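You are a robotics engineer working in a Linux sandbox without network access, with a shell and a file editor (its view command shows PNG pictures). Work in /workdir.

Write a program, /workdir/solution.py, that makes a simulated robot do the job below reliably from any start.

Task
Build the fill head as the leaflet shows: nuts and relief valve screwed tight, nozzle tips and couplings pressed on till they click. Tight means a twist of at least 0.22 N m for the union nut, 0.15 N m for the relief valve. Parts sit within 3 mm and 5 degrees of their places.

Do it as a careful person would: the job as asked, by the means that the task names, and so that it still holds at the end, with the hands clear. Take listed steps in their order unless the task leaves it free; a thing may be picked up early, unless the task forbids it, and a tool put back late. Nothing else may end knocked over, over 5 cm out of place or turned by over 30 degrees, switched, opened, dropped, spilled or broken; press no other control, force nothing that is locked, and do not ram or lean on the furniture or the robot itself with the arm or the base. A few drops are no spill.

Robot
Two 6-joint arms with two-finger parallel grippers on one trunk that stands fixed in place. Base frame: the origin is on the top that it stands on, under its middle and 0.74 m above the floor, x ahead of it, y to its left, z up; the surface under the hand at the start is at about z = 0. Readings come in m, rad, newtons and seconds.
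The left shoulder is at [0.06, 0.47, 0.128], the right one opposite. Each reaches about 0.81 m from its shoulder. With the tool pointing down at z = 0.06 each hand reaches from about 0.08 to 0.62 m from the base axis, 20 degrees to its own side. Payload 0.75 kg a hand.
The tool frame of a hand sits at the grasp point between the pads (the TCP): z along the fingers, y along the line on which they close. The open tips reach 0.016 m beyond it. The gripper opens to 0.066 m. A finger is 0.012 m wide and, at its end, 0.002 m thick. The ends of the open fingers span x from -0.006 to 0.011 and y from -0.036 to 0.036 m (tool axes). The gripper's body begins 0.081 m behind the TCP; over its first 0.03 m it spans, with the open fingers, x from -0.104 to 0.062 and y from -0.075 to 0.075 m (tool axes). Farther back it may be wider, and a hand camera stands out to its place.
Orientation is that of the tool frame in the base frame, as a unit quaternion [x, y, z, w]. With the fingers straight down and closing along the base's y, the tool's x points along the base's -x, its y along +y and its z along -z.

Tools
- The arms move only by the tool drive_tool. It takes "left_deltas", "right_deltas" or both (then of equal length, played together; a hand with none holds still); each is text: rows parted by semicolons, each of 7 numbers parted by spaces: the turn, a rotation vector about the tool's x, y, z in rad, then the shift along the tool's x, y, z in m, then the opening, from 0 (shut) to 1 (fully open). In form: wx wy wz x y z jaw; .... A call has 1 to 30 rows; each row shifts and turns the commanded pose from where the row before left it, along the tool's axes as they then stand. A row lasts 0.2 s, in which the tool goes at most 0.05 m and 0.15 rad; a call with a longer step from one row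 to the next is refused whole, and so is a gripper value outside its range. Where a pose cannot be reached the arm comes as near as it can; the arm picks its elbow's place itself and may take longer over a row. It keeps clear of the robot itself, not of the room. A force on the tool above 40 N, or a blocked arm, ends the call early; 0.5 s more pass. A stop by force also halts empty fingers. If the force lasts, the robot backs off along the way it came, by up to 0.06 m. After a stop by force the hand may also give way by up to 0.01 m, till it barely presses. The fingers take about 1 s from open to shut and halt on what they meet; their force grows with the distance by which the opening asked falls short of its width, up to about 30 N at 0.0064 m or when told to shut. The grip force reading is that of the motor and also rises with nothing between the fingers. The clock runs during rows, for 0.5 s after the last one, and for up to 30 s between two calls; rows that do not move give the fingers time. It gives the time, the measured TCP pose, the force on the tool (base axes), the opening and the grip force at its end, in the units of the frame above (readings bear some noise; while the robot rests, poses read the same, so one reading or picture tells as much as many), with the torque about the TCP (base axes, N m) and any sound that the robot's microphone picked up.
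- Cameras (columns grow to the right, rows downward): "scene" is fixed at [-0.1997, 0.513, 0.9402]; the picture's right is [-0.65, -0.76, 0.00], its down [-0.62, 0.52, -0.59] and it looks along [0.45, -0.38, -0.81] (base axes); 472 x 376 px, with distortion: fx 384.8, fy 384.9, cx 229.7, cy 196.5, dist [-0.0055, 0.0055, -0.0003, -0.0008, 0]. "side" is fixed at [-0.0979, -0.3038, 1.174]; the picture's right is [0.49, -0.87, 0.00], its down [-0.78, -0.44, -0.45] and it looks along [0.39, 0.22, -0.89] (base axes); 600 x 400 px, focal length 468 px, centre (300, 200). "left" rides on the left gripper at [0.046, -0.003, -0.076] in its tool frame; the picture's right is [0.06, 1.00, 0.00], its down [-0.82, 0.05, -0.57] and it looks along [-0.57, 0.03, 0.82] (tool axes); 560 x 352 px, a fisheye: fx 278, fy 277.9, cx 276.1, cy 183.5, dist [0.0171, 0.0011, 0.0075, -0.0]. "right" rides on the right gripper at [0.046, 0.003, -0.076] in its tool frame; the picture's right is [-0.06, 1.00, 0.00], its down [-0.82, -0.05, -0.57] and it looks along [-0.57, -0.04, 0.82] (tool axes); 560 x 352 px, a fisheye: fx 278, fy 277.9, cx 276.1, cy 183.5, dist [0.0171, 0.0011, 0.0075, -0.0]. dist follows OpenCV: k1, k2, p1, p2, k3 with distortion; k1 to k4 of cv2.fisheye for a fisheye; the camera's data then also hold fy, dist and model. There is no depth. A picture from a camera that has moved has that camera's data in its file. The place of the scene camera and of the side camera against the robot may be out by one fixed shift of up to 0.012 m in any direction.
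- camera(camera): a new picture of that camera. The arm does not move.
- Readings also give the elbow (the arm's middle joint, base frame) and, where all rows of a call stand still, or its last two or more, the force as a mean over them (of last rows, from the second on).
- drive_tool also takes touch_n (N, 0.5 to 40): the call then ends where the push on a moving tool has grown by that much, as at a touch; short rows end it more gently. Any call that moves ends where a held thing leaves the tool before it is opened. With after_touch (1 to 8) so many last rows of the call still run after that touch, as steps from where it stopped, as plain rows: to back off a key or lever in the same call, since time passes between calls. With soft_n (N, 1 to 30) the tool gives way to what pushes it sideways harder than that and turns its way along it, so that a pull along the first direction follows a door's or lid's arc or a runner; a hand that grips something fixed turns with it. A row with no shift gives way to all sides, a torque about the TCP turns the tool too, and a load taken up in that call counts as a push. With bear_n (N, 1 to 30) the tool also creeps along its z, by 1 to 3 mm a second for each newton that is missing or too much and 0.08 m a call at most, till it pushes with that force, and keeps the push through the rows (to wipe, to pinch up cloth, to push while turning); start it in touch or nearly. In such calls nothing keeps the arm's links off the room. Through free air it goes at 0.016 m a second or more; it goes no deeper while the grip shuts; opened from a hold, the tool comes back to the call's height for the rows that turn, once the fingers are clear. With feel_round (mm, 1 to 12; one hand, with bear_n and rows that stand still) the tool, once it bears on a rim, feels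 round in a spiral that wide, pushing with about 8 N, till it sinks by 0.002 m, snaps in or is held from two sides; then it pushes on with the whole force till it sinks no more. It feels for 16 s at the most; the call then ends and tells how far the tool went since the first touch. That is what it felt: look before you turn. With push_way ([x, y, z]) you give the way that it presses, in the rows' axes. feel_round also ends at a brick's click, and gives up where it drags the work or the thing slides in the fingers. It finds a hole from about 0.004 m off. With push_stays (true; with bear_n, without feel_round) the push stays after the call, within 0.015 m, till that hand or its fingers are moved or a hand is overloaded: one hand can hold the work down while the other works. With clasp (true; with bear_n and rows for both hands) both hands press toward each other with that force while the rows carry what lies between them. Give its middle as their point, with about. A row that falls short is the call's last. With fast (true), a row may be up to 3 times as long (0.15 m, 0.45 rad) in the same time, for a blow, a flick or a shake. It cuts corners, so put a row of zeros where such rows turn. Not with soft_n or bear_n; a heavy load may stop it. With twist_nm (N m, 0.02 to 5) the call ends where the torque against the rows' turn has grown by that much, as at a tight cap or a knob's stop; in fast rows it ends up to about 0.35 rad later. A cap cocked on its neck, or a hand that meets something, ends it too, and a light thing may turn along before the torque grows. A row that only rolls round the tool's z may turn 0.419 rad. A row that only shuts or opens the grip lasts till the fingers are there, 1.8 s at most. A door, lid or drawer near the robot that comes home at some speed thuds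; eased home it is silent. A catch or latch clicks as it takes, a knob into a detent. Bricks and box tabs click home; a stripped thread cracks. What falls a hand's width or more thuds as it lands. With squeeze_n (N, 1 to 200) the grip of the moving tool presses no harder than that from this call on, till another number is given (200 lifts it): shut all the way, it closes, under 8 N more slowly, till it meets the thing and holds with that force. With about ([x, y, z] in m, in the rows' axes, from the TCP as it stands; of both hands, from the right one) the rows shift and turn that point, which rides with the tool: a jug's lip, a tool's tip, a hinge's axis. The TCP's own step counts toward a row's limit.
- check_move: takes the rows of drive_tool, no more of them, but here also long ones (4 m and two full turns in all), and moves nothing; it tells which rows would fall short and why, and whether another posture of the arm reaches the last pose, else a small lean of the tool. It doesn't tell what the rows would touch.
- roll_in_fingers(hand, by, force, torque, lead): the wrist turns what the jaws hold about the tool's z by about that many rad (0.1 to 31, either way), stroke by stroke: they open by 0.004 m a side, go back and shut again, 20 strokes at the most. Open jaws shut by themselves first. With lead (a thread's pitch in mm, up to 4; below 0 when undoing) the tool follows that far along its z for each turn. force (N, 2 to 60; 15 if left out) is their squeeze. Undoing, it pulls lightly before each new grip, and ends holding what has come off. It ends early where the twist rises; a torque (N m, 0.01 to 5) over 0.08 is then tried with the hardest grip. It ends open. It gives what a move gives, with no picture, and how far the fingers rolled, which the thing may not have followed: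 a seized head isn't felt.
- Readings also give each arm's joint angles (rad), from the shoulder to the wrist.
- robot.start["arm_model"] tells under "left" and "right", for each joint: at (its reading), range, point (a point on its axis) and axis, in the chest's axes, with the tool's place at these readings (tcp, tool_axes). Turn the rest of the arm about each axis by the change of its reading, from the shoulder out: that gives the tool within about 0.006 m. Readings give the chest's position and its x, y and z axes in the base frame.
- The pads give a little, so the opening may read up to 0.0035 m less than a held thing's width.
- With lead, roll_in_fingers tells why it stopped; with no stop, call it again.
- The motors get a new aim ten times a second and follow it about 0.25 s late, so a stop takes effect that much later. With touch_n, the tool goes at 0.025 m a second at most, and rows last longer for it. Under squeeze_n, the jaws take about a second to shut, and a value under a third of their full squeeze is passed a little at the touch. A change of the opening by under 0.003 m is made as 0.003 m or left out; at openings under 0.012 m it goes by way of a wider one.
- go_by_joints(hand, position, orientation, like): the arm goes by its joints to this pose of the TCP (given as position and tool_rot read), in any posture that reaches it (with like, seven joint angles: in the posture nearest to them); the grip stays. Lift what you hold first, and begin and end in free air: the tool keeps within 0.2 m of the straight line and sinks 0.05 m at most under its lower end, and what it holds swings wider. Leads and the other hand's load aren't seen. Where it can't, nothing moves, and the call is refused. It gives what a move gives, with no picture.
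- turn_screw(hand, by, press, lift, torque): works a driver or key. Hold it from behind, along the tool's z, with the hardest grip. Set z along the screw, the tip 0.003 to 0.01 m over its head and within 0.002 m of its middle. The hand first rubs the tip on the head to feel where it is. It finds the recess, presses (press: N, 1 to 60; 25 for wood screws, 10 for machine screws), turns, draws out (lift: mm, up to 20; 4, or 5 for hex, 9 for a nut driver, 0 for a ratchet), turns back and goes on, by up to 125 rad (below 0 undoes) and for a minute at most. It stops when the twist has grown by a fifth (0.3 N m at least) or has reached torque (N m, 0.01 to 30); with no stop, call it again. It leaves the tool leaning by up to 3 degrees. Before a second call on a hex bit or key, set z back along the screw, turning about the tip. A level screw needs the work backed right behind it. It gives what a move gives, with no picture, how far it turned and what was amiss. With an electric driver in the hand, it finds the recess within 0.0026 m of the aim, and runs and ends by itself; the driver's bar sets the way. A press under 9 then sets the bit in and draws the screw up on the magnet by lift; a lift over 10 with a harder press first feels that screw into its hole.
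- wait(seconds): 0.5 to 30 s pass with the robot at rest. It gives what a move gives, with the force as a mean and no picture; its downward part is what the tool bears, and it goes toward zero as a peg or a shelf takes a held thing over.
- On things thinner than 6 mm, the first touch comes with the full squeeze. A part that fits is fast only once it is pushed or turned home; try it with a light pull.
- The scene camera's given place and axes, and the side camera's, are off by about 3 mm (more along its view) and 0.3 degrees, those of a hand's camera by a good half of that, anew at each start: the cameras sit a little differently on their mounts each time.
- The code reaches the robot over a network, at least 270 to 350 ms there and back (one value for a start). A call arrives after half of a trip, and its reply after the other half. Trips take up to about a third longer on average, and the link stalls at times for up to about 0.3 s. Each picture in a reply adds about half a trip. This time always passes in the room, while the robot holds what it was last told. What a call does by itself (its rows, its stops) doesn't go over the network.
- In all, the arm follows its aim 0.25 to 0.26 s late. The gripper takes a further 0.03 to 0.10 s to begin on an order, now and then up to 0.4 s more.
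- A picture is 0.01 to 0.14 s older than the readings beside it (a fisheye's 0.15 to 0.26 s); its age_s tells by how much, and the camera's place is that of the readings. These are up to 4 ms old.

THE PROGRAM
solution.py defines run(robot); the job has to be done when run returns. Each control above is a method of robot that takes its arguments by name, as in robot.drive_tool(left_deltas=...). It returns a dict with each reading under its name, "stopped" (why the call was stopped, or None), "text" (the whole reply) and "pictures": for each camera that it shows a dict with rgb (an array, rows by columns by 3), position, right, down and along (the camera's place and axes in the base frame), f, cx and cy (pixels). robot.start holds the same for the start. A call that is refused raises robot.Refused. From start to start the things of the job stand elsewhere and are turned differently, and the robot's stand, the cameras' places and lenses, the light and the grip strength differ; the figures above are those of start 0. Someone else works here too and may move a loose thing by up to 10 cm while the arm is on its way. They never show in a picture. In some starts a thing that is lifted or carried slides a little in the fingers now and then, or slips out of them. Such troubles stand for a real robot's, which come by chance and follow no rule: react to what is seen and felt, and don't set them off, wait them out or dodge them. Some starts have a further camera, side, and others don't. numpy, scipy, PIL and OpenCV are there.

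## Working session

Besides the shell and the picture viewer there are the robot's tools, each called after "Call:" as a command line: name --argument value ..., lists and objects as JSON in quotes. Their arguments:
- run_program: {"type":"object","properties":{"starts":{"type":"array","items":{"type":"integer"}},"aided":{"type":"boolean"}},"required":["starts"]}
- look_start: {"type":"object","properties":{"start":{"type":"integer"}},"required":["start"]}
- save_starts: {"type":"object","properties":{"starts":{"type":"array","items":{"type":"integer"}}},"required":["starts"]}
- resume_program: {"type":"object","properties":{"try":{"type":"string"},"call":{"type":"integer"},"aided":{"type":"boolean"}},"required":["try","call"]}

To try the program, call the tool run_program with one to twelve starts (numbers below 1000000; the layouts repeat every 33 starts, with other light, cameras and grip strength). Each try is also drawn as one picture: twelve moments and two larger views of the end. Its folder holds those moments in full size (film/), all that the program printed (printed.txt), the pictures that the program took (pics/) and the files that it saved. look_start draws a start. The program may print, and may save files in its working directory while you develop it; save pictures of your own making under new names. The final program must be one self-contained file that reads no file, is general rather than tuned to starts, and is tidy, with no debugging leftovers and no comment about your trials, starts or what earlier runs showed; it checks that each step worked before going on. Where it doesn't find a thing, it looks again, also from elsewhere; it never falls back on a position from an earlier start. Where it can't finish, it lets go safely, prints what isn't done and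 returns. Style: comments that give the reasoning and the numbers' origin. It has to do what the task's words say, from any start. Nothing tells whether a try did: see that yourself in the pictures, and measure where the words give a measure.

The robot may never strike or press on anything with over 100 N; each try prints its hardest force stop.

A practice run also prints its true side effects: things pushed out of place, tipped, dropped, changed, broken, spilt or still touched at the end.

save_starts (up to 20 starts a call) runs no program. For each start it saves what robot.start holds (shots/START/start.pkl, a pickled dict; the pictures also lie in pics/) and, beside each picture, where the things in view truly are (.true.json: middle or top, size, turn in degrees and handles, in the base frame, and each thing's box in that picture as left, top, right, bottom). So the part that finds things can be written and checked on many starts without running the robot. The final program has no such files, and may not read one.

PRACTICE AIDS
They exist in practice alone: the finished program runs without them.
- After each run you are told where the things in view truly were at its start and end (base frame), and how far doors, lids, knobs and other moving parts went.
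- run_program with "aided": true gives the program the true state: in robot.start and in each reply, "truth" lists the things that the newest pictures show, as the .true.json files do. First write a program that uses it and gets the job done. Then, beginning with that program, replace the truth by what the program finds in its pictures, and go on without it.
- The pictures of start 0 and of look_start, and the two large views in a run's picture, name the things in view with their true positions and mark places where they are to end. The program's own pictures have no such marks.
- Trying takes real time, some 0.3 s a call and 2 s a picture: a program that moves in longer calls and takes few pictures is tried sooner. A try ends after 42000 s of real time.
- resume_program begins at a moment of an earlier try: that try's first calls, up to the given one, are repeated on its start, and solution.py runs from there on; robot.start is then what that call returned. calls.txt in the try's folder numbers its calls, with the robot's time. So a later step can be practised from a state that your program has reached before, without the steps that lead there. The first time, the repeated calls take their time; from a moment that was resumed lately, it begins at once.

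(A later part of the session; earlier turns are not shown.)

```bash
cd /workdir; ls; wc -l src/*.py; df -h /workdir | tail -1
```

```text
D.pkl
__pycache__
a1.py
a10.py
a11.py
a12.py
a2.py
a3.py
a4.py
a5.py
a6.py
a7.py
a8.py
a9.py
base0.py
build.sh
dev.py
dv.py
ev.sh
fake.py
fitshape.py
fr.py
kin0.py
lib.py
off.py
old_press.py
ov.py
pics
pl.py
poses.pkl
pu.py
runs
shots
sk.py
solution.py
src
start0
sv.py
sw.py
t1.py
t10.py
t11.py
t12.py
t13.py
t14.py
t2.py
t3.py
t4.py
t5.py
t6.py
t7.py
t8.py
t9.py
tt.sh
util.py
v
x_base.py
x_close.py
x_dev.py
x_e.py
x_h.py
x_survey.py
   94 src/10_geometry.py
  127 src/20_shapes.py
  162 src/25_things.py
  207 src/30_camera.py
  133 src/35_plan.py
  292 src/40_arm.py
   94 src/45_space.py
  216 src/50_cell.py
  135 src/55_grasps.py
   76 src/58_ways.py
  173 src/60_hands.py
  145 src/65_fitting.py
  108 src/70_job.py
 1962 total
/dev/vda        252G  3.5G   78G   5% /
```

```bash
cd /workdir; cat src/10_geometry.py src/20_shapes.py src/25_things.py
```

```text
import re
from collections import Counter, namedtuple
from functools import lru_cache
from itertools import islice, product

import cv2
import numpy as np
from scipy.ndimage import binary_dilation, binary_erosion, label
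from scipy.spatial import ConvexHull
from scipy.spatial.transform import Rotation

X, Y, Z = np.eye(3)
MM = 0.001


# --------------------------------------------------------------------------
# Poses: 4 x 4 matrices. A twist is a turn (rad) followed by a shift (m).
# --------------------------------------------------------------------------

def rot_y(a):
    c, s = np.cos(a), np.sin(a)
    return np.array([[c, 0, s], [0, 1, 0], [-s, 0, c]])


def rot_z(a):
    c, s = np.cos(a), np.sin(a)
    return np.array([[c, -s, 0], [s, c, 0], [0, 0, 1]])


def frame(turn=None, at=(0, 0, 0)):
    T = np.eye(4)
    if turn is not None:
        T[:3, :3] = turn
    T[:3, 3] = at
    return T


def invert(T):
    return frame(T[:3, :3].T, -T[:3, :3].T @ T[:3, 3])


def apply(T, points):
    return np.asarray(points) @ T[:3, :3].T + T[:3, 3]


def shifted(T, by):
    return frame(at=by) @ T


def from_twist(x):
    return frame(cv2.Rodrigues(np.array(x[:3], float))[0], x[3:])


def to_twist(T):
    return np.r_[Rotation.from_matrix(T[:3, :3]).as_rotvec(), T[:3, 3]]


def carry_over(T):
    """The matrix that takes a small twist in T's own axes to one in its parent's."""
    R, (x, y, z) = T[:3, :3], T[:3, 3]
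    skew = np.array([[0, -z, y], [z, 0, -x], [-y, x, 0]])
    return np.block([[R, np.zeros((3, 3))], [skew @ R, R]])


def norm(v):
    return np.linalg.norm(v, axis=-1)


def unit(v):
    return v / (norm(v)[..., None] + 1e-12)


def angle_between(a, b):
    return np.arccos(np.clip(unit(a) @ unit(b), -1, 1))


def heading(v):
    return np.arctan2(v[1], v[0])


def wrap(a):
    return (a + np.pi) % (2 * np.pi) - np.pi


def along(axis, at):
    """A pose at this point with its z along this axis."""
    axis = unit(np.asarray(axis, float))
    return frame(rot_z(heading(axis)) @ rot_y(np.arccos(np.clip(axis[2], -1, 1))), at)


def spread(*sigmas):
    return np.diag(np.square(sigmas))


# --------------------------------------------------------------------------
# Shapes. All sizes are measured from hand camera pictures, in mm.
# --------------------------------------------------------------------------

# An edge shows best in one mix of red, green and blue, higher on its inner side.
# Steel takes the look of what it mirrors, so there any change of colour counts.
BRIGHT, DARK, NOT_GREEN = np.array([1.0, 0, 0]), np.array([-0.2, -0.6, -0.2]), np.array([0.8, -1.2, 0.4])
WARM, BLUE, RED, ANY = np.array([0.8, 0, -0.8]), np.array([-0.6, -0.3, 0.9]), np.array([0.5, -1.2, 0.3]), np.zeros(3)


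def edge(points, tangents, outward, colour):
    """Edge samples as rows: point, tangent, a direction to the outer side, colour mix."""
    return np.hstack(np.broadcast_arrays(points, tangents, outward, colour))


def line_edge(a, b, outward, colour, step=4 * MM):
    a, b = np.asarray(a, float), np.asarray(b, float)
    count = max(2, int(norm(b - a) / step))
    s = (np.arange(count)[:, None] + 0.5) / count
    return edge(a + s * (b - a), unit(b - a), np.asarray(outward, float), colour)


def circle_edge(centre, radius, colour, count=20):
    a = np.arange(count) * 2 * np.pi / count
    radial = np.c_[np.cos(a), np.sin(a), 0 * a]
    return edge(centre + radius * radial, np.cross(Z, radial), radial, colour)


def moved_edges(T, edges):
    R = T[:3, :3].T
    return np.c_[apply(T, edges[:, :3]), edges[:, 3:6] @ R, edges[:, 6:9] @ R, edges[:, 9:]]


class Turned:
    """A solid of revolution about z, from its profile of (radius, height) pairs."""

    def __init__(self, profile, colour=ANY):
        self.profile = np.array(profile, float) * MM
        self.colour = colour
        self.radius = self.profile[:, 0].max()
        self.length = self.profile[-1, 1]
        pairs = np.c_[self.profile[:-1], self.profile[1:]]
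        self.cones = pairs[pairs[:, 3] > pairs[:, 1]]
        self.pieces = [np.vstack([circle_edge(z * Z, r, ANY)[:, :3] for r, z in cone.reshape(2, 2)]) for cone in self.cones]
        rings = [a + s * (b - a) for a, b in zip(self.profile, self.profile[1:])
                 for s in np.linspace(0, 1, 2 + int(norm(b - a) / (8 * MM)))]
        self.skin = np.vstack([circle_edge(z * Z, r, ANY, 8 + int(r / (2 * MM)))[:, :3]
                               for r, z in np.unique(np.round(rings, 5), axis=0)])

    def blocks(self, eye, points, grow=0.0):
        """Which of the lines of sight from the eye to the points pass through the solid."""
        d = (points - eye)[:, None]
        r0, z0, r1, z1 = self.cones.T
        dz = np.where(abs(d[..., 2]) < 1e-9, 1e-9, d[..., 2])
        ends = np.array([z0 - grow - eye[2], z1 + grow - eye[2]])[:, None] / dz
        first, last = np.maximum(ends.min(0), 0), np.minimum(ends.max(0), 1)
        slope = (r1 - r0) / (z1 - z0 + 2 * grow)
        r_eye = r0 + grow + slope * (eye[2] - z0 + grow)
        a = (d[..., :2] ** 2).sum(-1) - (slope * dz) ** 2
        b = d[..., :2] @ eye[:2] - r_eye * slope * dz
        c = eye[:2] @ eye[:2] - r_eye ** 2
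        t = np.array([first, last, np.clip(-b / np.maximum(a, 1e-12), first, last)])
        return ((first < last) & ((a * t * t + 2 * b * t + c).min(0) < 0)).any(1)

    def outline(self, eye, step=2 * MM):
        """The edge samples on the silhouette, as seen from the eye."""
        found = [circle_edge(z * Z, r, self.colour, max(10, int(2 * np.pi * r / step))) for r, z in self.profile]
        for r0, z0, r1, z1 in self.cones:
            cosine = (r0 + (r1 - r0) / (z1 - z0) * (eye[2] - z0)) / (norm(eye[:2]) + 1e-9)
            for side in (-1, 1) if abs(cosine) < 1 else ():
                radial = rot_z(heading(eye) + side * np.arccos(cosine)) @ X
                found.append(line_edge(r0 * radial + z0 * Z, r1 * radial + z1 * Z, radial, self.colour, step))
        found = np.vstack(found)
        sight = found[:, :3] - eye
        normal = unit(np.cross(sight, found[:, 3:6]))
        hit = [self.blocks(eye, eye + 2 * (sight + side * 0.15 * MM * normal)) for side in (1, -1)]
        found[:, 6:9] = np.where(hit[0][:, None], -normal, normal)
        return found[hit[0] != hit[1]]

    def distance(self, points):
        """How far the points lie outside the solid; below zero inside."""
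        r0, z0, r1, z1 = self.cones.T
        z = points[:, 2:]
        out = norm(points[:, :2])[:, None] - (r0 + (r1 - r0) * np.clip((z - z0) / (z1 - z0), 0, 1))
        up = np.maximum(z0 - z, z - z1)
        return (np.hypot(np.maximum(out, 0), np.maximum(up, 0)) + np.minimum(np.maximum(out, up), 0)).min(1)


class Box:
    def __init__(self, low, high):
        self.low, self.high = np.array(low) * MM, np.array(high) * MM
        self.corners = np.array(list(product(*zip(self.low, self.high))))
        self.pieces = [self.corners]
        grid = np.array(list(product(*(np.linspace(a, b, 2 + int((b - a) / (12 * MM)))
                                       for a, b in zip(self.low, self.high)))))
        self.skin = grid[self.distance(grid) > -0.1 * MM]

    def blocks(self, eye, points, grow=0.0):
        d = points - eye
        ends = (np.array([self.low - grow, self.high + grow]) - eye)[:, None] / np.where(abs(d) < 1e-9, 1e-9, d)
        return np.maximum(ends.min(0).max(1), 0) < np.minimum(ends.max(0).min(1), 1)

    def distance(self, points):
        out = np.maximum(self.low - points, points - self.high)
        return norm(np.maximum(out, 0)) + np.minimum(out.max(1), 0)


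class Hull:
    """The convex body round some corners."""

    def __init__(self, corners):
        hull = ConvexHull(corners)
        self.corners = corners[hull.vertices]
        self.planes = np.unique(np.round(hull.equations, 5), axis=0)
        self.low, self.high = corners.min(0), corners.max(0)

    def blocks(self, eye, points, grow=0.0):
        rate, outside = (points - eye) @ self.planes[:, :3].T, self.planes[:, :3] @ eye + self.planes[:, 3] - grow
        crossing = -outside / np.where(abs(rate) < 1e-9, 1e-9, rate)
        return np.where(rate < 0, crossing, 0).max(1, initial=0) < np.where(rate >= 0, crossing, 1).min(1, initial=1)

    def gap(self, columns, far):
        """The least distance from the body of points given as columns, if that is less than far."""
        beyond_box = np.maximum(self.low[:, None] - columns, columns - self.high[:, None]).max(0)
        near = beyond_box < far
        beyond_faces = (self.planes[:, :3] @ columns[:, near] + self.planes[:, 3:]).max(0)
        return np.maximum(beyond_faces, beyond_box[near]).min(initial=far)
# --------------------------------------------------------------------------
# The things of the job. A part's z runs along its axis, from the end that
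# goes on first. The manifold's origin is on the table, under its middle.
# --------------------------------------------------------------------------

PLATE_TOP = 43 * MM
PLATE = Box((-50, -150, 15), (50, 150, 43))
BRACKETS = Box((-50, -178, 0), (50, 178, 15))
PORT_PLACES = [np.array([22, y, 43]) * MM for y in (105, 35, -35, -105)]
BEER_PLACE, STUD_PLACE, GAS_PLACE = (np.array([-29, y, 43]) * MM for y in (70, 0, -70))
PORT = Turned([(12, 0), (12, 14)])
STUD = Turned([(10, 0), (10, 4), (5, 4), (5, 15.5)], WARM)
COLLAR = Turned([(11.3, 0), (11.3, 5)], DARK)
POST = Turned([(11.3, 0), (11.3, 5), (6.5, 5), (6.5, 20.5)])
RACK = Box((-96, -32.5, 0), (96, 32.5, 20.5))
# The leaflet leans back by about 30 degrees on a flat foot; its origin is the middle of its lower edge.
LEAFLET, LEAFLET_FOOT, LEAFLET_LEAN = Box((0, -220, 0), (4, 220, 310)), Box((0, -220, 0), (190, 220, 4)), 0.49
RACK_PLACES = [np.array([x, 0, 10]) * MM for x in (-67.5, -22.5, 22.5, 67.5)]


class Kind(Turned):
    """A sort of part.

    rests are the angles of its axis from upright at which it can lie. waist is the height (mm)
    on its axis at which it is gripped, and shoulder that at which fingertips can press on it.
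    What a picture shows of it are the outlines of some sections, (first corner, last corner,
    colour), and some rims, (radius, height, colour).
    """

    def __init__(self, name, hue, rests, waist, profile, sections=(), rims=(), shoulder=0):
        super().__init__(profile)
        self.name, self.hue, self.rests = name, hue, np.radians(rests)
        self.waist, self.shoulder = waist * MM, shoulder * MM
        self.girth = 2 * np.interp(self.waist, *self.profile.T[::-1])
        self.sections = [Turned(profile[first:last + 1], colour) for first, last, colour in sections]
        self.rims = [circle_edge(z * MM * Z, r * MM, colour, max(12, int(3 * r))) for r, z, colour in rims]

    def resting(self, rest, yaw, middle):
        """Its pose on the table, with the middle of its axis over this point."""
        turn = rot_z(yaw) @ rot_y(rest)
        radius, height = self.profile.T
        lowest = (height * np.cos(rest) - radius * np.sin(rest)).min()
        return frame(turn, np.r_[middle[:2] - turn[:2, 2] * self.length / 2, -lowest])

    def edges(self, eye):
        found = np.vstack([section.outline(eye) for section in self.sections] + self.rims)
        return found[~self.blocks(eye, found[:, :3] + unit(eye - found[:, :3]) * 0.6 * MM, -0.1 * MM)]


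TUBE = Kind("fill tube", "grey", [93], 88,
            [(6, 0), (6, 10), (10.5, 10), (10.5, 12.8), (6, 12.8), (6, 100), (5, 101), (4.5, 101), (4.5, 110.7), (3, 112)],
            [(0, 9, ANY)], [(3, 112.05, -BRIGHT)])
# A knurl mirrors the table and can't be told from it; the end faces shine.
NUT = Kind("union nut", "grey", [0, 90, 180], 12, [(17, 0), (17, 18)], (),
           [(16.2, 18, BRIGHT), (6.6, 18, -BRIGHT), (16.2, 0, BRIGHT), (12, 0, -BRIGHT)])
BELL = Kind("can bell", "blue", [0, 63.4, 180], 25, [(16, 0), (16, 9), (26, 20), (26, 30)],
            [(0, 3, BLUE)], [(22.7, 30, DARK)])
TIP = Kind("nozzle tip", "orange", [90, 0], 10, [(8.85, 0), (8.85, 17), (3.9, 24)],
           [(0, 2, WARM)], [(2.05, 24, -BRIGHT)], shoulder=21)
VALVE = Kind("relief valve", "brass", [90, 0], 20,
             [(9.15, 0), (9.15, 14), (13, 14), (13, 27.5), (12, 28.5), (5.9, 28.5), (5.9, 33.3), (4, 35.6)],
             [(0, 1, WARM), (5, 7, RED)], [(12, 28.55, ANY)])
COUPLING = Kind("coupling", "grey", [95, 0], 11,
                [(12.4, 0), (12.4, 16.3), (10.95, 16.3), (10.95, 29.8), (8, 32.8), (4.1, 32.8), (4.1, 44), (3.4, 47.7)],
                [(0, 7, ANY)], [(3.4, 47.7, ANY), (10.95, 29.8, ANY), (7.9, 32.8, ANY)], shoulder=32.8)
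KINDS = TUBE, NUT, BELL, TIP, VALVE, COUPLING


class Seat:
    """Where a part belongs: place is that of its foot in the manifold's axes.

    Above that, its foot meets the top of what it goes on at entry, and till it is screwed or
    pressed home it stays at rest. twist (N m) is what makes a screwed part tight.
    """

    def __init__(self, name, kind, base, height, entry, rest=0.0, twist=0.0):
        self.name, self.kind, self.place = name, kind, base + height * MM * Z
        self.entry, self.rest, self.twist = entry * MM, rest * MM, twist
        self.pressed = bool(rest and not twist)
        self.part, self.begun, self.done = None, False, False


def leaflet_steps():
    """The seats in the leaflet's order. The rack stands on the left, so the far port comes first."""
    ports = list(enumerate(PORT_PLACES, 1))[::-1]
    return [Seat("relief valve", VALVE, STUD_PLACE, 4.3, 11.2, 4.5, 0.15),
            *(Seat(f"fill tube {k}", TUBE, place, 3.5, 10.5) for k, place in ports),
            *(Seat(f"union nut {k}", NUT, place, 5, 111, 6, 0.22) for k, place in ports),
            *(Seat(f"can bell {k}", BELL, place, 23, 92.5) for k, place in ports),
            *(Seat(f"nozzle tip {k}", TIP, place, 105, 10.5, 7) for k, place in ports),
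            Seat("grey coupling on GAS", COUPLING, GAS_PLACE, 5, 15.5, 6),
            Seat("black coupling on BEER", COUPLING, BEER_PLACE, 5, 15.5, 6)]


def block_edges(box, eye):
    """The outline of a bright block on the dark table."""
    found = []
    for across, lengthwise in ((X, Y), (Y, X), (-X, Y), (-Y, X)):
        half, out = box.high @ lengthwise * lengthwise, abs(box.high @ across)
        # A side face that shows may look like the top or mirror the table, so either of its
        # edges may be the clear one; seen at a graze the two can't be told apart.
        graze = (eye @ across - out) / eye[2]
        heights = [box.high[2]] if graze < 0.01 else [] if graze < 0.12 else [box.high[2], box.low[2]]
        if box is PLATE and lengthwise is X:
            heights = [box.high[2]]     # black brackets cover the plate's ends
        for z in heights:
            middle = out * across + z * Z
            found.append(line_edge(middle - half, middle + half, across, BRIGHT, 5 * MM))
    return np.vstack(found)


def manifold_edges(eye):
    """The plate's outline, the ports' dark holes and the black collar, in the manifold's axes."""
    found = [block_edges(PLATE, eye), moved_edges(frame(at=BEER_PLACE), COLLAR.outline(eye - BEER_PLACE, 3 * MM))]
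    for place in PORT_PLACES:
        if unit(eye - place)[2] > 0.75:      # from lower down the hole's bright wall fills it
            found.append(circle_edge(place + 13 * MM * Z, 6.25 * MM, DARK, 16))
    return np.vstack(found)


class Body:
    """A shape at a pose in the room."""

    def __init__(self, shape, pose):
        self.shape, self.pose = shape, pose

    def blocks(self, eye, points, grow=0.0):
        back = invert(self.pose)
        return self.shape.blocks(apply(back, eye), apply(back, points), grow)

    def distance(self, points):
        return self.shape.distance(apply(invert(self.pose), points))

    def pieces(self):
        return [apply(self.pose, piece) for piece in self.shape.pieces]

    def skin(self):
        return apply(self.pose, self.shape.skin)


class Part(Body):
    """state is loose, held, fitted or lost. shade is its brightness against the table's."""

    def __init__(self, kind, pose, state="loose", shade=1.0):
        super().__init__(kind, pose)
        self.state, self.shade = state, shade

    def middle(self):
        return apply(self.pose, self.shape.length / 2 * Z)


def unhidden(edges_from, pose, bodies, grow=1.5 * MM):
    """The edges of a model at this pose, less those behind or right beside these bodies."""
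    def visible(eye):
        edges = edges_from(eye)
        eye, points = apply(pose, eye), apply(pose, edges[:, :3])
        points = points + unit(eye - points) * 3 * grow
        hidden = np.zeros(len(edges), bool)
        for body in bodies:
            hidden |= body.blocks(eye, points, grow)
        return edges[~hidden]
    return visible
```

```bash
cd /workdir; cat src/30_camera.py src/35_plan.py
```

```text
# --------------------------------------------------------------------------
# Hand camera pictures, and fitting a model's edges to them.
# --------------------------------------------------------------------------

# Corners of the finger on the tool's +y side, y counted from the pad at the tip.
FINGER = MM * np.array([[-1.5, 0, 15.7], [8.7, 0, 15.7], [-24.4, 6.2, -48.6], [17.7, 22.4, -30.3],
                        [-1.5, 2, 15.7], [8.7, 2, 15.7], [-19, 23, -30], [17.7, 4.5, -30.3],
                        [-27, 28, -49], [29, 28, -48], [29, 6.2, -48], [-19, 30, -73], [-19, 7, -73],
                        [20, 30, -73], [20, 7, -73]])
FULL_OPENING = 66.1 * MM


def finger_corners(width, side):
    return (FINGER + width / 2 * Y) * [1, side, 1]


def finger_edges(width):
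    """The edges near the fingers' ends that the hand camera sees against the room."""
    found = []
    for side in (1, -1):
        far_tip, near_tip, inner, outer = finger_corners(width, side)[:4]
        found += [line_edge(far_tip, (far_tip + inner) / 2, -side * Y, DARK, 2 * MM),
                  line_edge(far_tip, near_tip, -side * Y, DARK, 1.5 * MM),
                  line_edge(near_tip, 0.3 * near_tip + 0.7 * outer, Z, DARK, 2.5 * MM)]
    return np.vstack(found)


def picture_pose(picture):
    u, _, v = np.linalg.svd(np.array([picture["right"], picture["down"], picture["along"]], float).T)
    return frame(u @ v, picture["position"])


def sample(image, uv):
    flat = uv.astype(np.float32).reshape(len(uv), -1, 2)
    values = cv2.remap(image, flat, None, cv2.INTER_LINEAR, borderMode=cv2.BORDER_REPLICATE)
    return values.reshape(uv.shape[:-1] + image.shape[2:])


class View:
    """One fisheye picture. pose is the camera's in the room, mount its pose in the tool."""

    def __init__(self, picture, pose, mount, width, table_tint):
        self.rgb = picture["rgb"].astype(np.float32)
        self.focal = np.array([picture["f"], picture.get("fy", picture["f"])])
        self.centre = np.array([picture["cx"], picture["cy"]])
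        self.bend = np.r_[np.asarray(picture["dist"])[::-1], 1.0]
        self.pose, self.mount, self.table_tint = pose, mount, table_tint
        rows, columns = self.rgb.shape[:2]
        # The lens leaves the corners black, and an edge needs some pixels on both sides.
        self.lit = np.zeros((rows, columns), np.uint8)
        self.lit[4:-4, 4:-4] = 1
        v, u = np.mgrid[:rows, :columns]
        self.lit[np.hypot(u - columns / 2, v - rows / 2) > 0.53 * columns] = 0
        self.free = self.lit.copy()
        for side in (1, -1):
            self.blank(self.cover([apply(pose @ invert(mount), finger_corners(width, side))]))

    def cover(self, pieces):
        """The pixels that these convex bodies, each given by corners in the room, cover."""
        mask = np.zeros_like(self.lit)
        for corners in pieces:
            if len(corners) < 20:       # the lens bends long edges
                s = np.linspace(0, 0.5, 5)[:, None, None, None]
                corners = (corners[:, None] * s + corners * (1 - s)).reshape(-1, 3)
            cv2.fillConvexPoly(mask, cv2.convexHull(np.round(8 * self.pixels(corners)).astype(np.int32)), 1, shift=3)
        return mask

    def blank(self, mask, margin=2):
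        self.free[cv2.dilate(mask, np.ones((2 * margin + 1,) * 2, np.uint8)) > 0] = 0

    def tint(self):
        """How much greener than red, and than blue, each pixel is, whatever its brightness."""
        level = np.log(cv2.GaussianBlur(self.rgb, (0, 0), 0.7) + 8)
        return level[..., 1:2] - level[..., ::2]

    def foreign(self):
        """0 where a pixel has the table's green, 1 where it is grey or of another colour."""
        return np.clip(((self.table_tint - self.tint()) / [0.2, 0.3]).max(-1), 0, 1)

    def project(self, points):
        r = np.hypot(points[..., 0], points[..., 1]) + 1e-12
        theta = np.minimum(np.arctan2(r, points[..., 2]), 1.7)
        return points[..., :2] * (theta * np.polyval(self.bend, theta ** 2) / r)[..., None] * self.focal + self.centre

    def pixels(self, points):
        """Where points of the room show in the picture."""
        return self.project(apply(invert(self.pose), points))

    def rays(self, uv):
        """The directions in the room in which these pixels look."""
        xy = (np.asarray(uv, float) - self.centre) / self.focal
        theta = bent = norm(xy)
        for _ in range(5):
            theta = bent / np.polyval(self.bend, theta ** 2)
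        rays = np.concatenate([unit(xy) * np.sin(theta)[..., None], np.cos(theta)[..., None]], -1)
        return rays @ self.pose[:3, :3].T

    def at_height(self, uv, z):
        rays = self.rays(uv)
        return self.pose[:3, 3] + rays * ((z - self.pose[2, 3]) / np.minimum(rays[..., 2:], -1e-3))

    def shows(self, uv, mask=None):
        mask = self.free if mask is None else mask
        u, v = np.moveaxis(np.clip(np.round(uv), 0, np.array(mask.shape[::-1]) - 1).astype(int), -1, 0)
        return mask[v, u] > 0


class Fit:
    """The pose of a model that best explains the picture, given a guess and its spread.

    guess is the model's pose in the camera, covariance that of a twist in the model's axes,
    and edges_from(eye) lists the edges to be seen from a point given in those axes.
    """

    NOISE = 3.0      # grey levels a pixel: a weaker step may be the grain of the picture

    def __init__(self, view, guess, covariance, edges_from, mask=None):
        self.view, self.guess, self.edges_from, self.mask = view, guess, edges_from, mask
        self.prior = np.linalg.inv(covariance)
        self.twist, self.covariance, self.pose = np.zeros(6), covariance, guess
        self.matched, self.share, self.quality, self.merit = 0, 0.0, 0.0, -np.inf
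        edges, uv, normals, slopes = self.in_view(guess)
        if len(edges) < 8:
            return
        doubt = np.sqrt(np.percentile(np.einsum("ni,ij,nj->n", slopes, covariance, slopes), 80))
        if doubt < 1.5:
            self.refine(np.zeros(6), (4, 3, 2))
            return
        for start in self.starts(edges, normals, covariance, doubt):
            self.refine(start, (np.clip(doubt, 4, 12), np.clip(doubt / 2, 3, 6), 3, 2, 2))

    def in_view(self, pose):
        """The visible edge samples, their pixels and normals, and how a twist moves them."""
        edges = self.edges_from(invert(pose)[:3, 3])
        uv = self.view.project(apply(pose, edges[:, :3]))
        seen = self.view.shows(uv, self.mask)
        edges, uv = edges[seen], uv[seen]
        points = edges[:, :3]
        flow = (self.view.project(apply(pose, points[:, None] + 1e-5 * np.eye(3))) - uv[:, None]) / 1e-5
        normals = unit(np.einsum("ni,nij->nj", edges[:, 3:6], flow))[:, ::-1] * [1, -1]
        shift = np.einsum("nij,nj->ni", flow, normals)
        side = np.where((shift * edges[:, 6:9]).sum(1, keepdims=True) < 0, -1, 1)
        return edges, uv, normals * side, np.c_[np.cross(points, shift), shift] * side

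    @staticmethod
    def strength(change, colour):
        """How strongly a change of colour (inner minus outer side) is of the wanted kind."""
        return np.where(colour.any(-1), (change * colour).sum(-1), np.maximum(norm(change) / 1.7, change @ NOT_GREEN))

    def starts(self, edges, normals, covariance, doubt, tries=1500):
        """The few best of many poses drawn from the spread, judged on a blurred picture."""
        blur = float(np.clip(doubt / 4, 1, 5))
        image = cv2.GaussianBlur(self.view.rgb, (0, 0), blur)
        every = slice(None, None, max(1, len(edges) // 70))
        edges, normals = edges[every], normals[every]
        twists = np.random.default_rng(0).normal(0, 1.2, (tries, 6)) @ np.linalg.cholesky(covariance).T
        turns = Rotation.from_rotvec(twists[:, :3]).as_matrix()
        uv = self.view.project(apply(self.guess, edges[:, :3] @ turns.transpose(0, 2, 1) + twists[:, None, 3:]))
        step = self.strength(sample(image, uv - blur * normals) - sample(image, uv + blur * normals), edges[:, 9:])
        score = np.where(self.view.shows(uv, self.mask), np.tanh(step / 25), 0.2).sum(1)
        return [np.zeros(6)] + list(twists[np.argsort(-score)[:4]])

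    def search(self, uv, normals, colour, reach):
        """The offset along each normal of the best edge within reach, and its strength."""
        s = np.arange(-round(reach) - 1, round(reach) + 1.1, 0.5)
        line = uv[:, None] + normals[:, None] * s[:, None]
        across = normals[:, None, ::-1] * [1, -1]
        values = sum(sample(self.view.rgb, line + k * across) for k in (-1, 0, 1)) / 3
        change = cv2.GaussianBlur(values[:, :-2] - values[:, 2:], (5, 1), 1.0)
        step, s, k = self.strength(change, colour[:, None]), s[1:-1], np.arange(len(uv))
        peak = (step[:, 1:-1] >= step[:, :-2]) & (step[:, 1:-1] > step[:, 2:])
        merit = np.sqrt(np.maximum(step[:, 1:-1], 0)) * peak * np.exp(-0.5 * (s[1:-1] / reach) ** 2)
        i = merit.argmax(1) + 1
        before, top, after = step[k, i - 1], step[k, i], step[k, i + 1]
        fine = np.clip(0.5 * (before - after) / np.minimum(before - 2 * top + after, -1e-6), -1, 1)
        return s[i] + 0.5 * fine, top * peak[k, i - 1]

    def refine(self, twist, reaches):
        pose = self.guess @ from_twist(twist)
        for reach in reaches:
            edges, uv, normals, slopes = self.in_view(pose)
            if len(edges) < 8:
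                return
            offset, step = self.search(uv, normals, edges[:, 9:], reach)
            # Samples scatter by 0.3 pixel, and neighbours share their errors.
            trust = np.clip(step / self.NOISE - 1, 0, 1) / (0.3 ** 2 * (1 + len(edges) / 25))
            move = np.zeros(6)
            for softness in np.geomspace(reach, max(0.9, reach / 4), 5):
                weight = trust / (1 + ((offset - slopes @ move) / softness) ** 2) ** 2
                information = slopes.T @ (slopes * weight[:, None]) + self.prior
                move = np.linalg.solve(information, slopes.T @ (weight * offset) - self.prior @ twist)
            pose = pose @ from_twist(move)
            twist = to_twist(invert(self.guess) @ pose)
        miss = offset - slopes @ move
        quality = np.tanh(step / (3 * self.NOISE)) * np.exp(-0.5 * (miss / 0.7) ** 2)
        merit = (quality - 0.25).sum() - 0.5 * twist @ self.prior @ twist
        if merit > self.merit:
            good = (abs(miss) < 1) & (step > 1.5 * self.NOISE)
            self.merit, self.matched, self.share, self.quality = merit, good.sum(), good.mean(), quality.mean()
            self.twist, self.pose, self.covariance = twist, pose, np.linalg.inv(information)
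            self.samples = np.c_[uv + normals * offset[:, None], good]

    def surprise(self):
        """How many standard deviations the pose found lies from the guess."""
        return np.sqrt(self.twist @ self.prior @ self.twist)


# --------------------------------------------------------------------------
# Finding things: the pictures are laid over each other in a plan of the table.
# --------------------------------------------------------------------------

class Plan:
    """The table from above, at the height of the parts' middles, averaged over the views."""

    STEP, HEIGHT = 2 * MM, 14 * MM

    def __init__(self, views, known, low=(-0.08, -0.74), high=(0.72, 0.64)):
        self.low = np.array(low)
        x, y = np.meshgrid(*(np.arange(a, b, self.STEP) for a, b in zip(low, high)), indexing="ij")
        self.points = np.stack([x, y, 0 * x + self.HEIGHT], -1)
        total = np.zeros(x.shape + (5,))
        for view in views:
            hidden = view.cover([piece for body in known for piece in body.pieces()])
            uv = view.pixels(self.points)
            # Views from straight above have the least parallax.
            weight = unit(view.pose[:3, 3] - self.points)[..., 2] ** 6 * view.shows(uv, view.free > hidden)
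            layers = np.dstack([view.rgb, view.foreign(), np.ones(hidden.shape)]).astype(np.float32)
            total += weight[..., None] * np.dstack([sample(layers[..., :4], uv), np.ones(x.shape)])
        self.seen = total[..., 4] > 0.03
        mean = total / (total[..., 4:] + 1e-6)
        self.rgb, foreign = mean[..., :3], mean[..., 3]
        # Glare pales the table; what is not table stands out from that.
        glare = cv2.medianBlur(np.uint8(255 * np.minimum(foreign, 0.6) * self.seen), 51) / 255
        self.taken = self.seen & (foreign > 0.55 + 0.4 * glare)

    def blobs(self, least):
        """The masks of the things in the plan, less their parts that are narrower than least."""
        holes, _ = label(~self.taken)
        solid = self.taken | (np.bincount(holes.ravel())[holes] * self.STEP ** 2 < 900 * MM ** 2)
        disc = cv2.getStructuringElement(cv2.MORPH_ELLIPSE, (round(least / self.STEP) | 1,) * 2)
        labels, count = label(cv2.morphologyEx(np.uint8(solid), cv2.MORPH_OPEN, disc, borderValue=0))
        return [blob for k in range(count) if (blob := labels == k + 1).sum() * self.STEP ** 2 > 130 * MM ** 2]

    def strike(self, pose, length, width):
        """Leave a rectangle out of the further search."""
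        inside = (abs(apply(invert(pose), self.points)[..., :2]) < np.array([length, width]) / 2 + self.STEP).all(-1)
        self.seen[inside] = self.taken[inside] = False

    def rectangle(self, blob):
        """The pose (x along its length) and the sides of the least rectangle round a blob."""
        corners = cv2.boxPoints(cv2.minAreaRect(np.float32(self.points[blob][:, :2])))
        short, long = sorted(corners[[1, 3]] - corners[0], key=norm)
        return frame(rot_z(heading(long)), np.r_[corners.mean(0), 0]), norm(long), norm(short)

    def hue(self, blob):
        """The name of a blob's colour, and its brightness against the table round it."""
        table = np.median(self.rgb[binary_dilation(blob, iterations=12) & self.seen & ~self.taken], 0)
        colour = np.median(self.rgb[binary_erosion(blob)], 0)
        red, _, blue = np.log((colour + 8) / (colour[1] + 8)) - np.log((table + 8) / (table[1] + 8)) - [0.23, 0, 0.13]
        name = "blue" if blue - red > 0.45 else "grey" if red - blue < 0.45 else "brass" if red < -0.55 * blue else "orange"
        return name, colour.sum() / table.sum()

    def apart(self, blob):
        """Whether bare table is seen round most of a blob."""
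        ring = binary_dilation(np.pad(blob, 4), iterations=4) & ~binary_dilation(np.pad(blob, 4))
        return np.pad(self.seen & ~self.taken, 4)[ring].mean() > 0.4

    def guesses(self, blob, kind):
        """The resting poses of this kind of part, with how well each one's outline matches the blob."""
        points = self.points[blob][:, :2]
        centre = points.mean(0)
        cells = tuple(np.clip(np.round((points - centre) / self.STEP).astype(int) + 40, 0, 80).T)
        for rest in kind.rests:
            for yaw in np.arange(0, 6.28, np.pi / 12) if np.sin(rest) > 0.1 else [0]:
                template, offset = silhouette(kind, rest, yaw)
                shared = template[cells].sum()
                yield shared / (template.sum() + len(points) - shared), kind.resting(rest, yaw, centre - offset)


@lru_cache(None)
def silhouette(kind, rest, yaw):
    """A part from above in the plan's cells, centred, and its centre's offset from the part's middle."""
    def draw(middle):
        fine = np.zeros((324, 324), np.float32)
        for piece in Body(kind, kind.resting(rest, yaw, middle)).pieces():
            cv2.fillConvexPoly(fine, cv2.convexHull(np.int32(np.round(piece[:, 1::-1] * 4 / Plan.STEP + 161.5))), 1)
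        return fine
    offset = (np.argwhere(draw(np.zeros(2))).mean(0) - 161.5) * Plan.STEP / 4
    return cv2.resize(draw(-offset), (81, 81), interpolation=cv2.INTER_AREA), offset


def resting_spread(pose, middle, shift, yaw, height=0.7 * MM, lean=0.01):
    """The spread of a thing's pose on the table, for twists in its own axes."""
    carry = carry_over(invert(pose) @ frame(at=middle))
    return carry @ spread(lean, lean, yaw, shift, shift, height) @ carry.T


def refine(body, middle, edges_from, views, others, shift, yaw):
    """Fit a body on the table in one view after the other. Gives the share of its edges found."""
    matched = samples = 0
    for view in views:
        near = [b for b in others if b is not body and b.distance(middle[None])[0] < 0.12]
        fit = Fit(view, invert(view.pose) @ body.pose, resting_spread(body.pose, middle, shift, yaw),
                  unhidden(edges_from, body.pose, near))
        if fit.matched >= 10:
            matched, samples = matched + fit.quality * fit.matched / fit.share, samples + fit.matched / fit.share
            if fit.share > 0.5:
                body.pose, shift, yaw = view.pose @ fit.pose, min(shift, 1.5 * MM), min(yaw, 0.06)
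    return matched / (samples + 5)


def best_views(views, point, count):
    """The views that show this point from nearest and most steeply, the best one last."""
    def worth(view):
        sight = view.pose[:3, 3] - point
        ring = circle_edge(point, 20 * MM, ANY, 8)[:, :3]
        return view.shows(view.pixels(ring)).mean() ** 3 * unit(sight)[2] ** 2 / norm(sight)
    return sorted(views, key=worth)[-count:]


def clarity(body, views, others, shift=2.5 * MM):
    """How clearly, from 0 to 1, the views show a part or the rack about where it is thought to be."""
    if body.shape is RACK:
        middle = body.pose[:3, 3]
        return refine(body, middle, lambda eye: block_edges(RACK, eye), best_views(views, middle, 3), others, shift, 0.03)
    return refine(body, body.middle(), body.shape.edges, best_views(views, body.middle(), 2), others, shift, 0.15)


def identify(plan, blob, kinds, views, others):
    """The parts of these kinds, in resting poses, that a blob may be; each with its clarity."""
    hue, shade = plan.hue(blob)
    guesses = sorted(((match, kind, pose) for kind in kinds if kind.hue == hue for match, pose in plan.guesses(blob, kind)),
                     key=lambda guess: -guess[0])
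    parts = []
    for match, kind, pose in guesses:
        if match < max(0.4, guesses[0][0] - 0.15) or len(parts) == 5:
            break
        if not any(kind is other.shape and pose[:3, 2] @ other.pose[:3, 2] > 0.92 for other in parts):
            parts.append(Part(kind, pose, shade=shade))
    return [(clarity(part, views, others), part) for part in parts]
```

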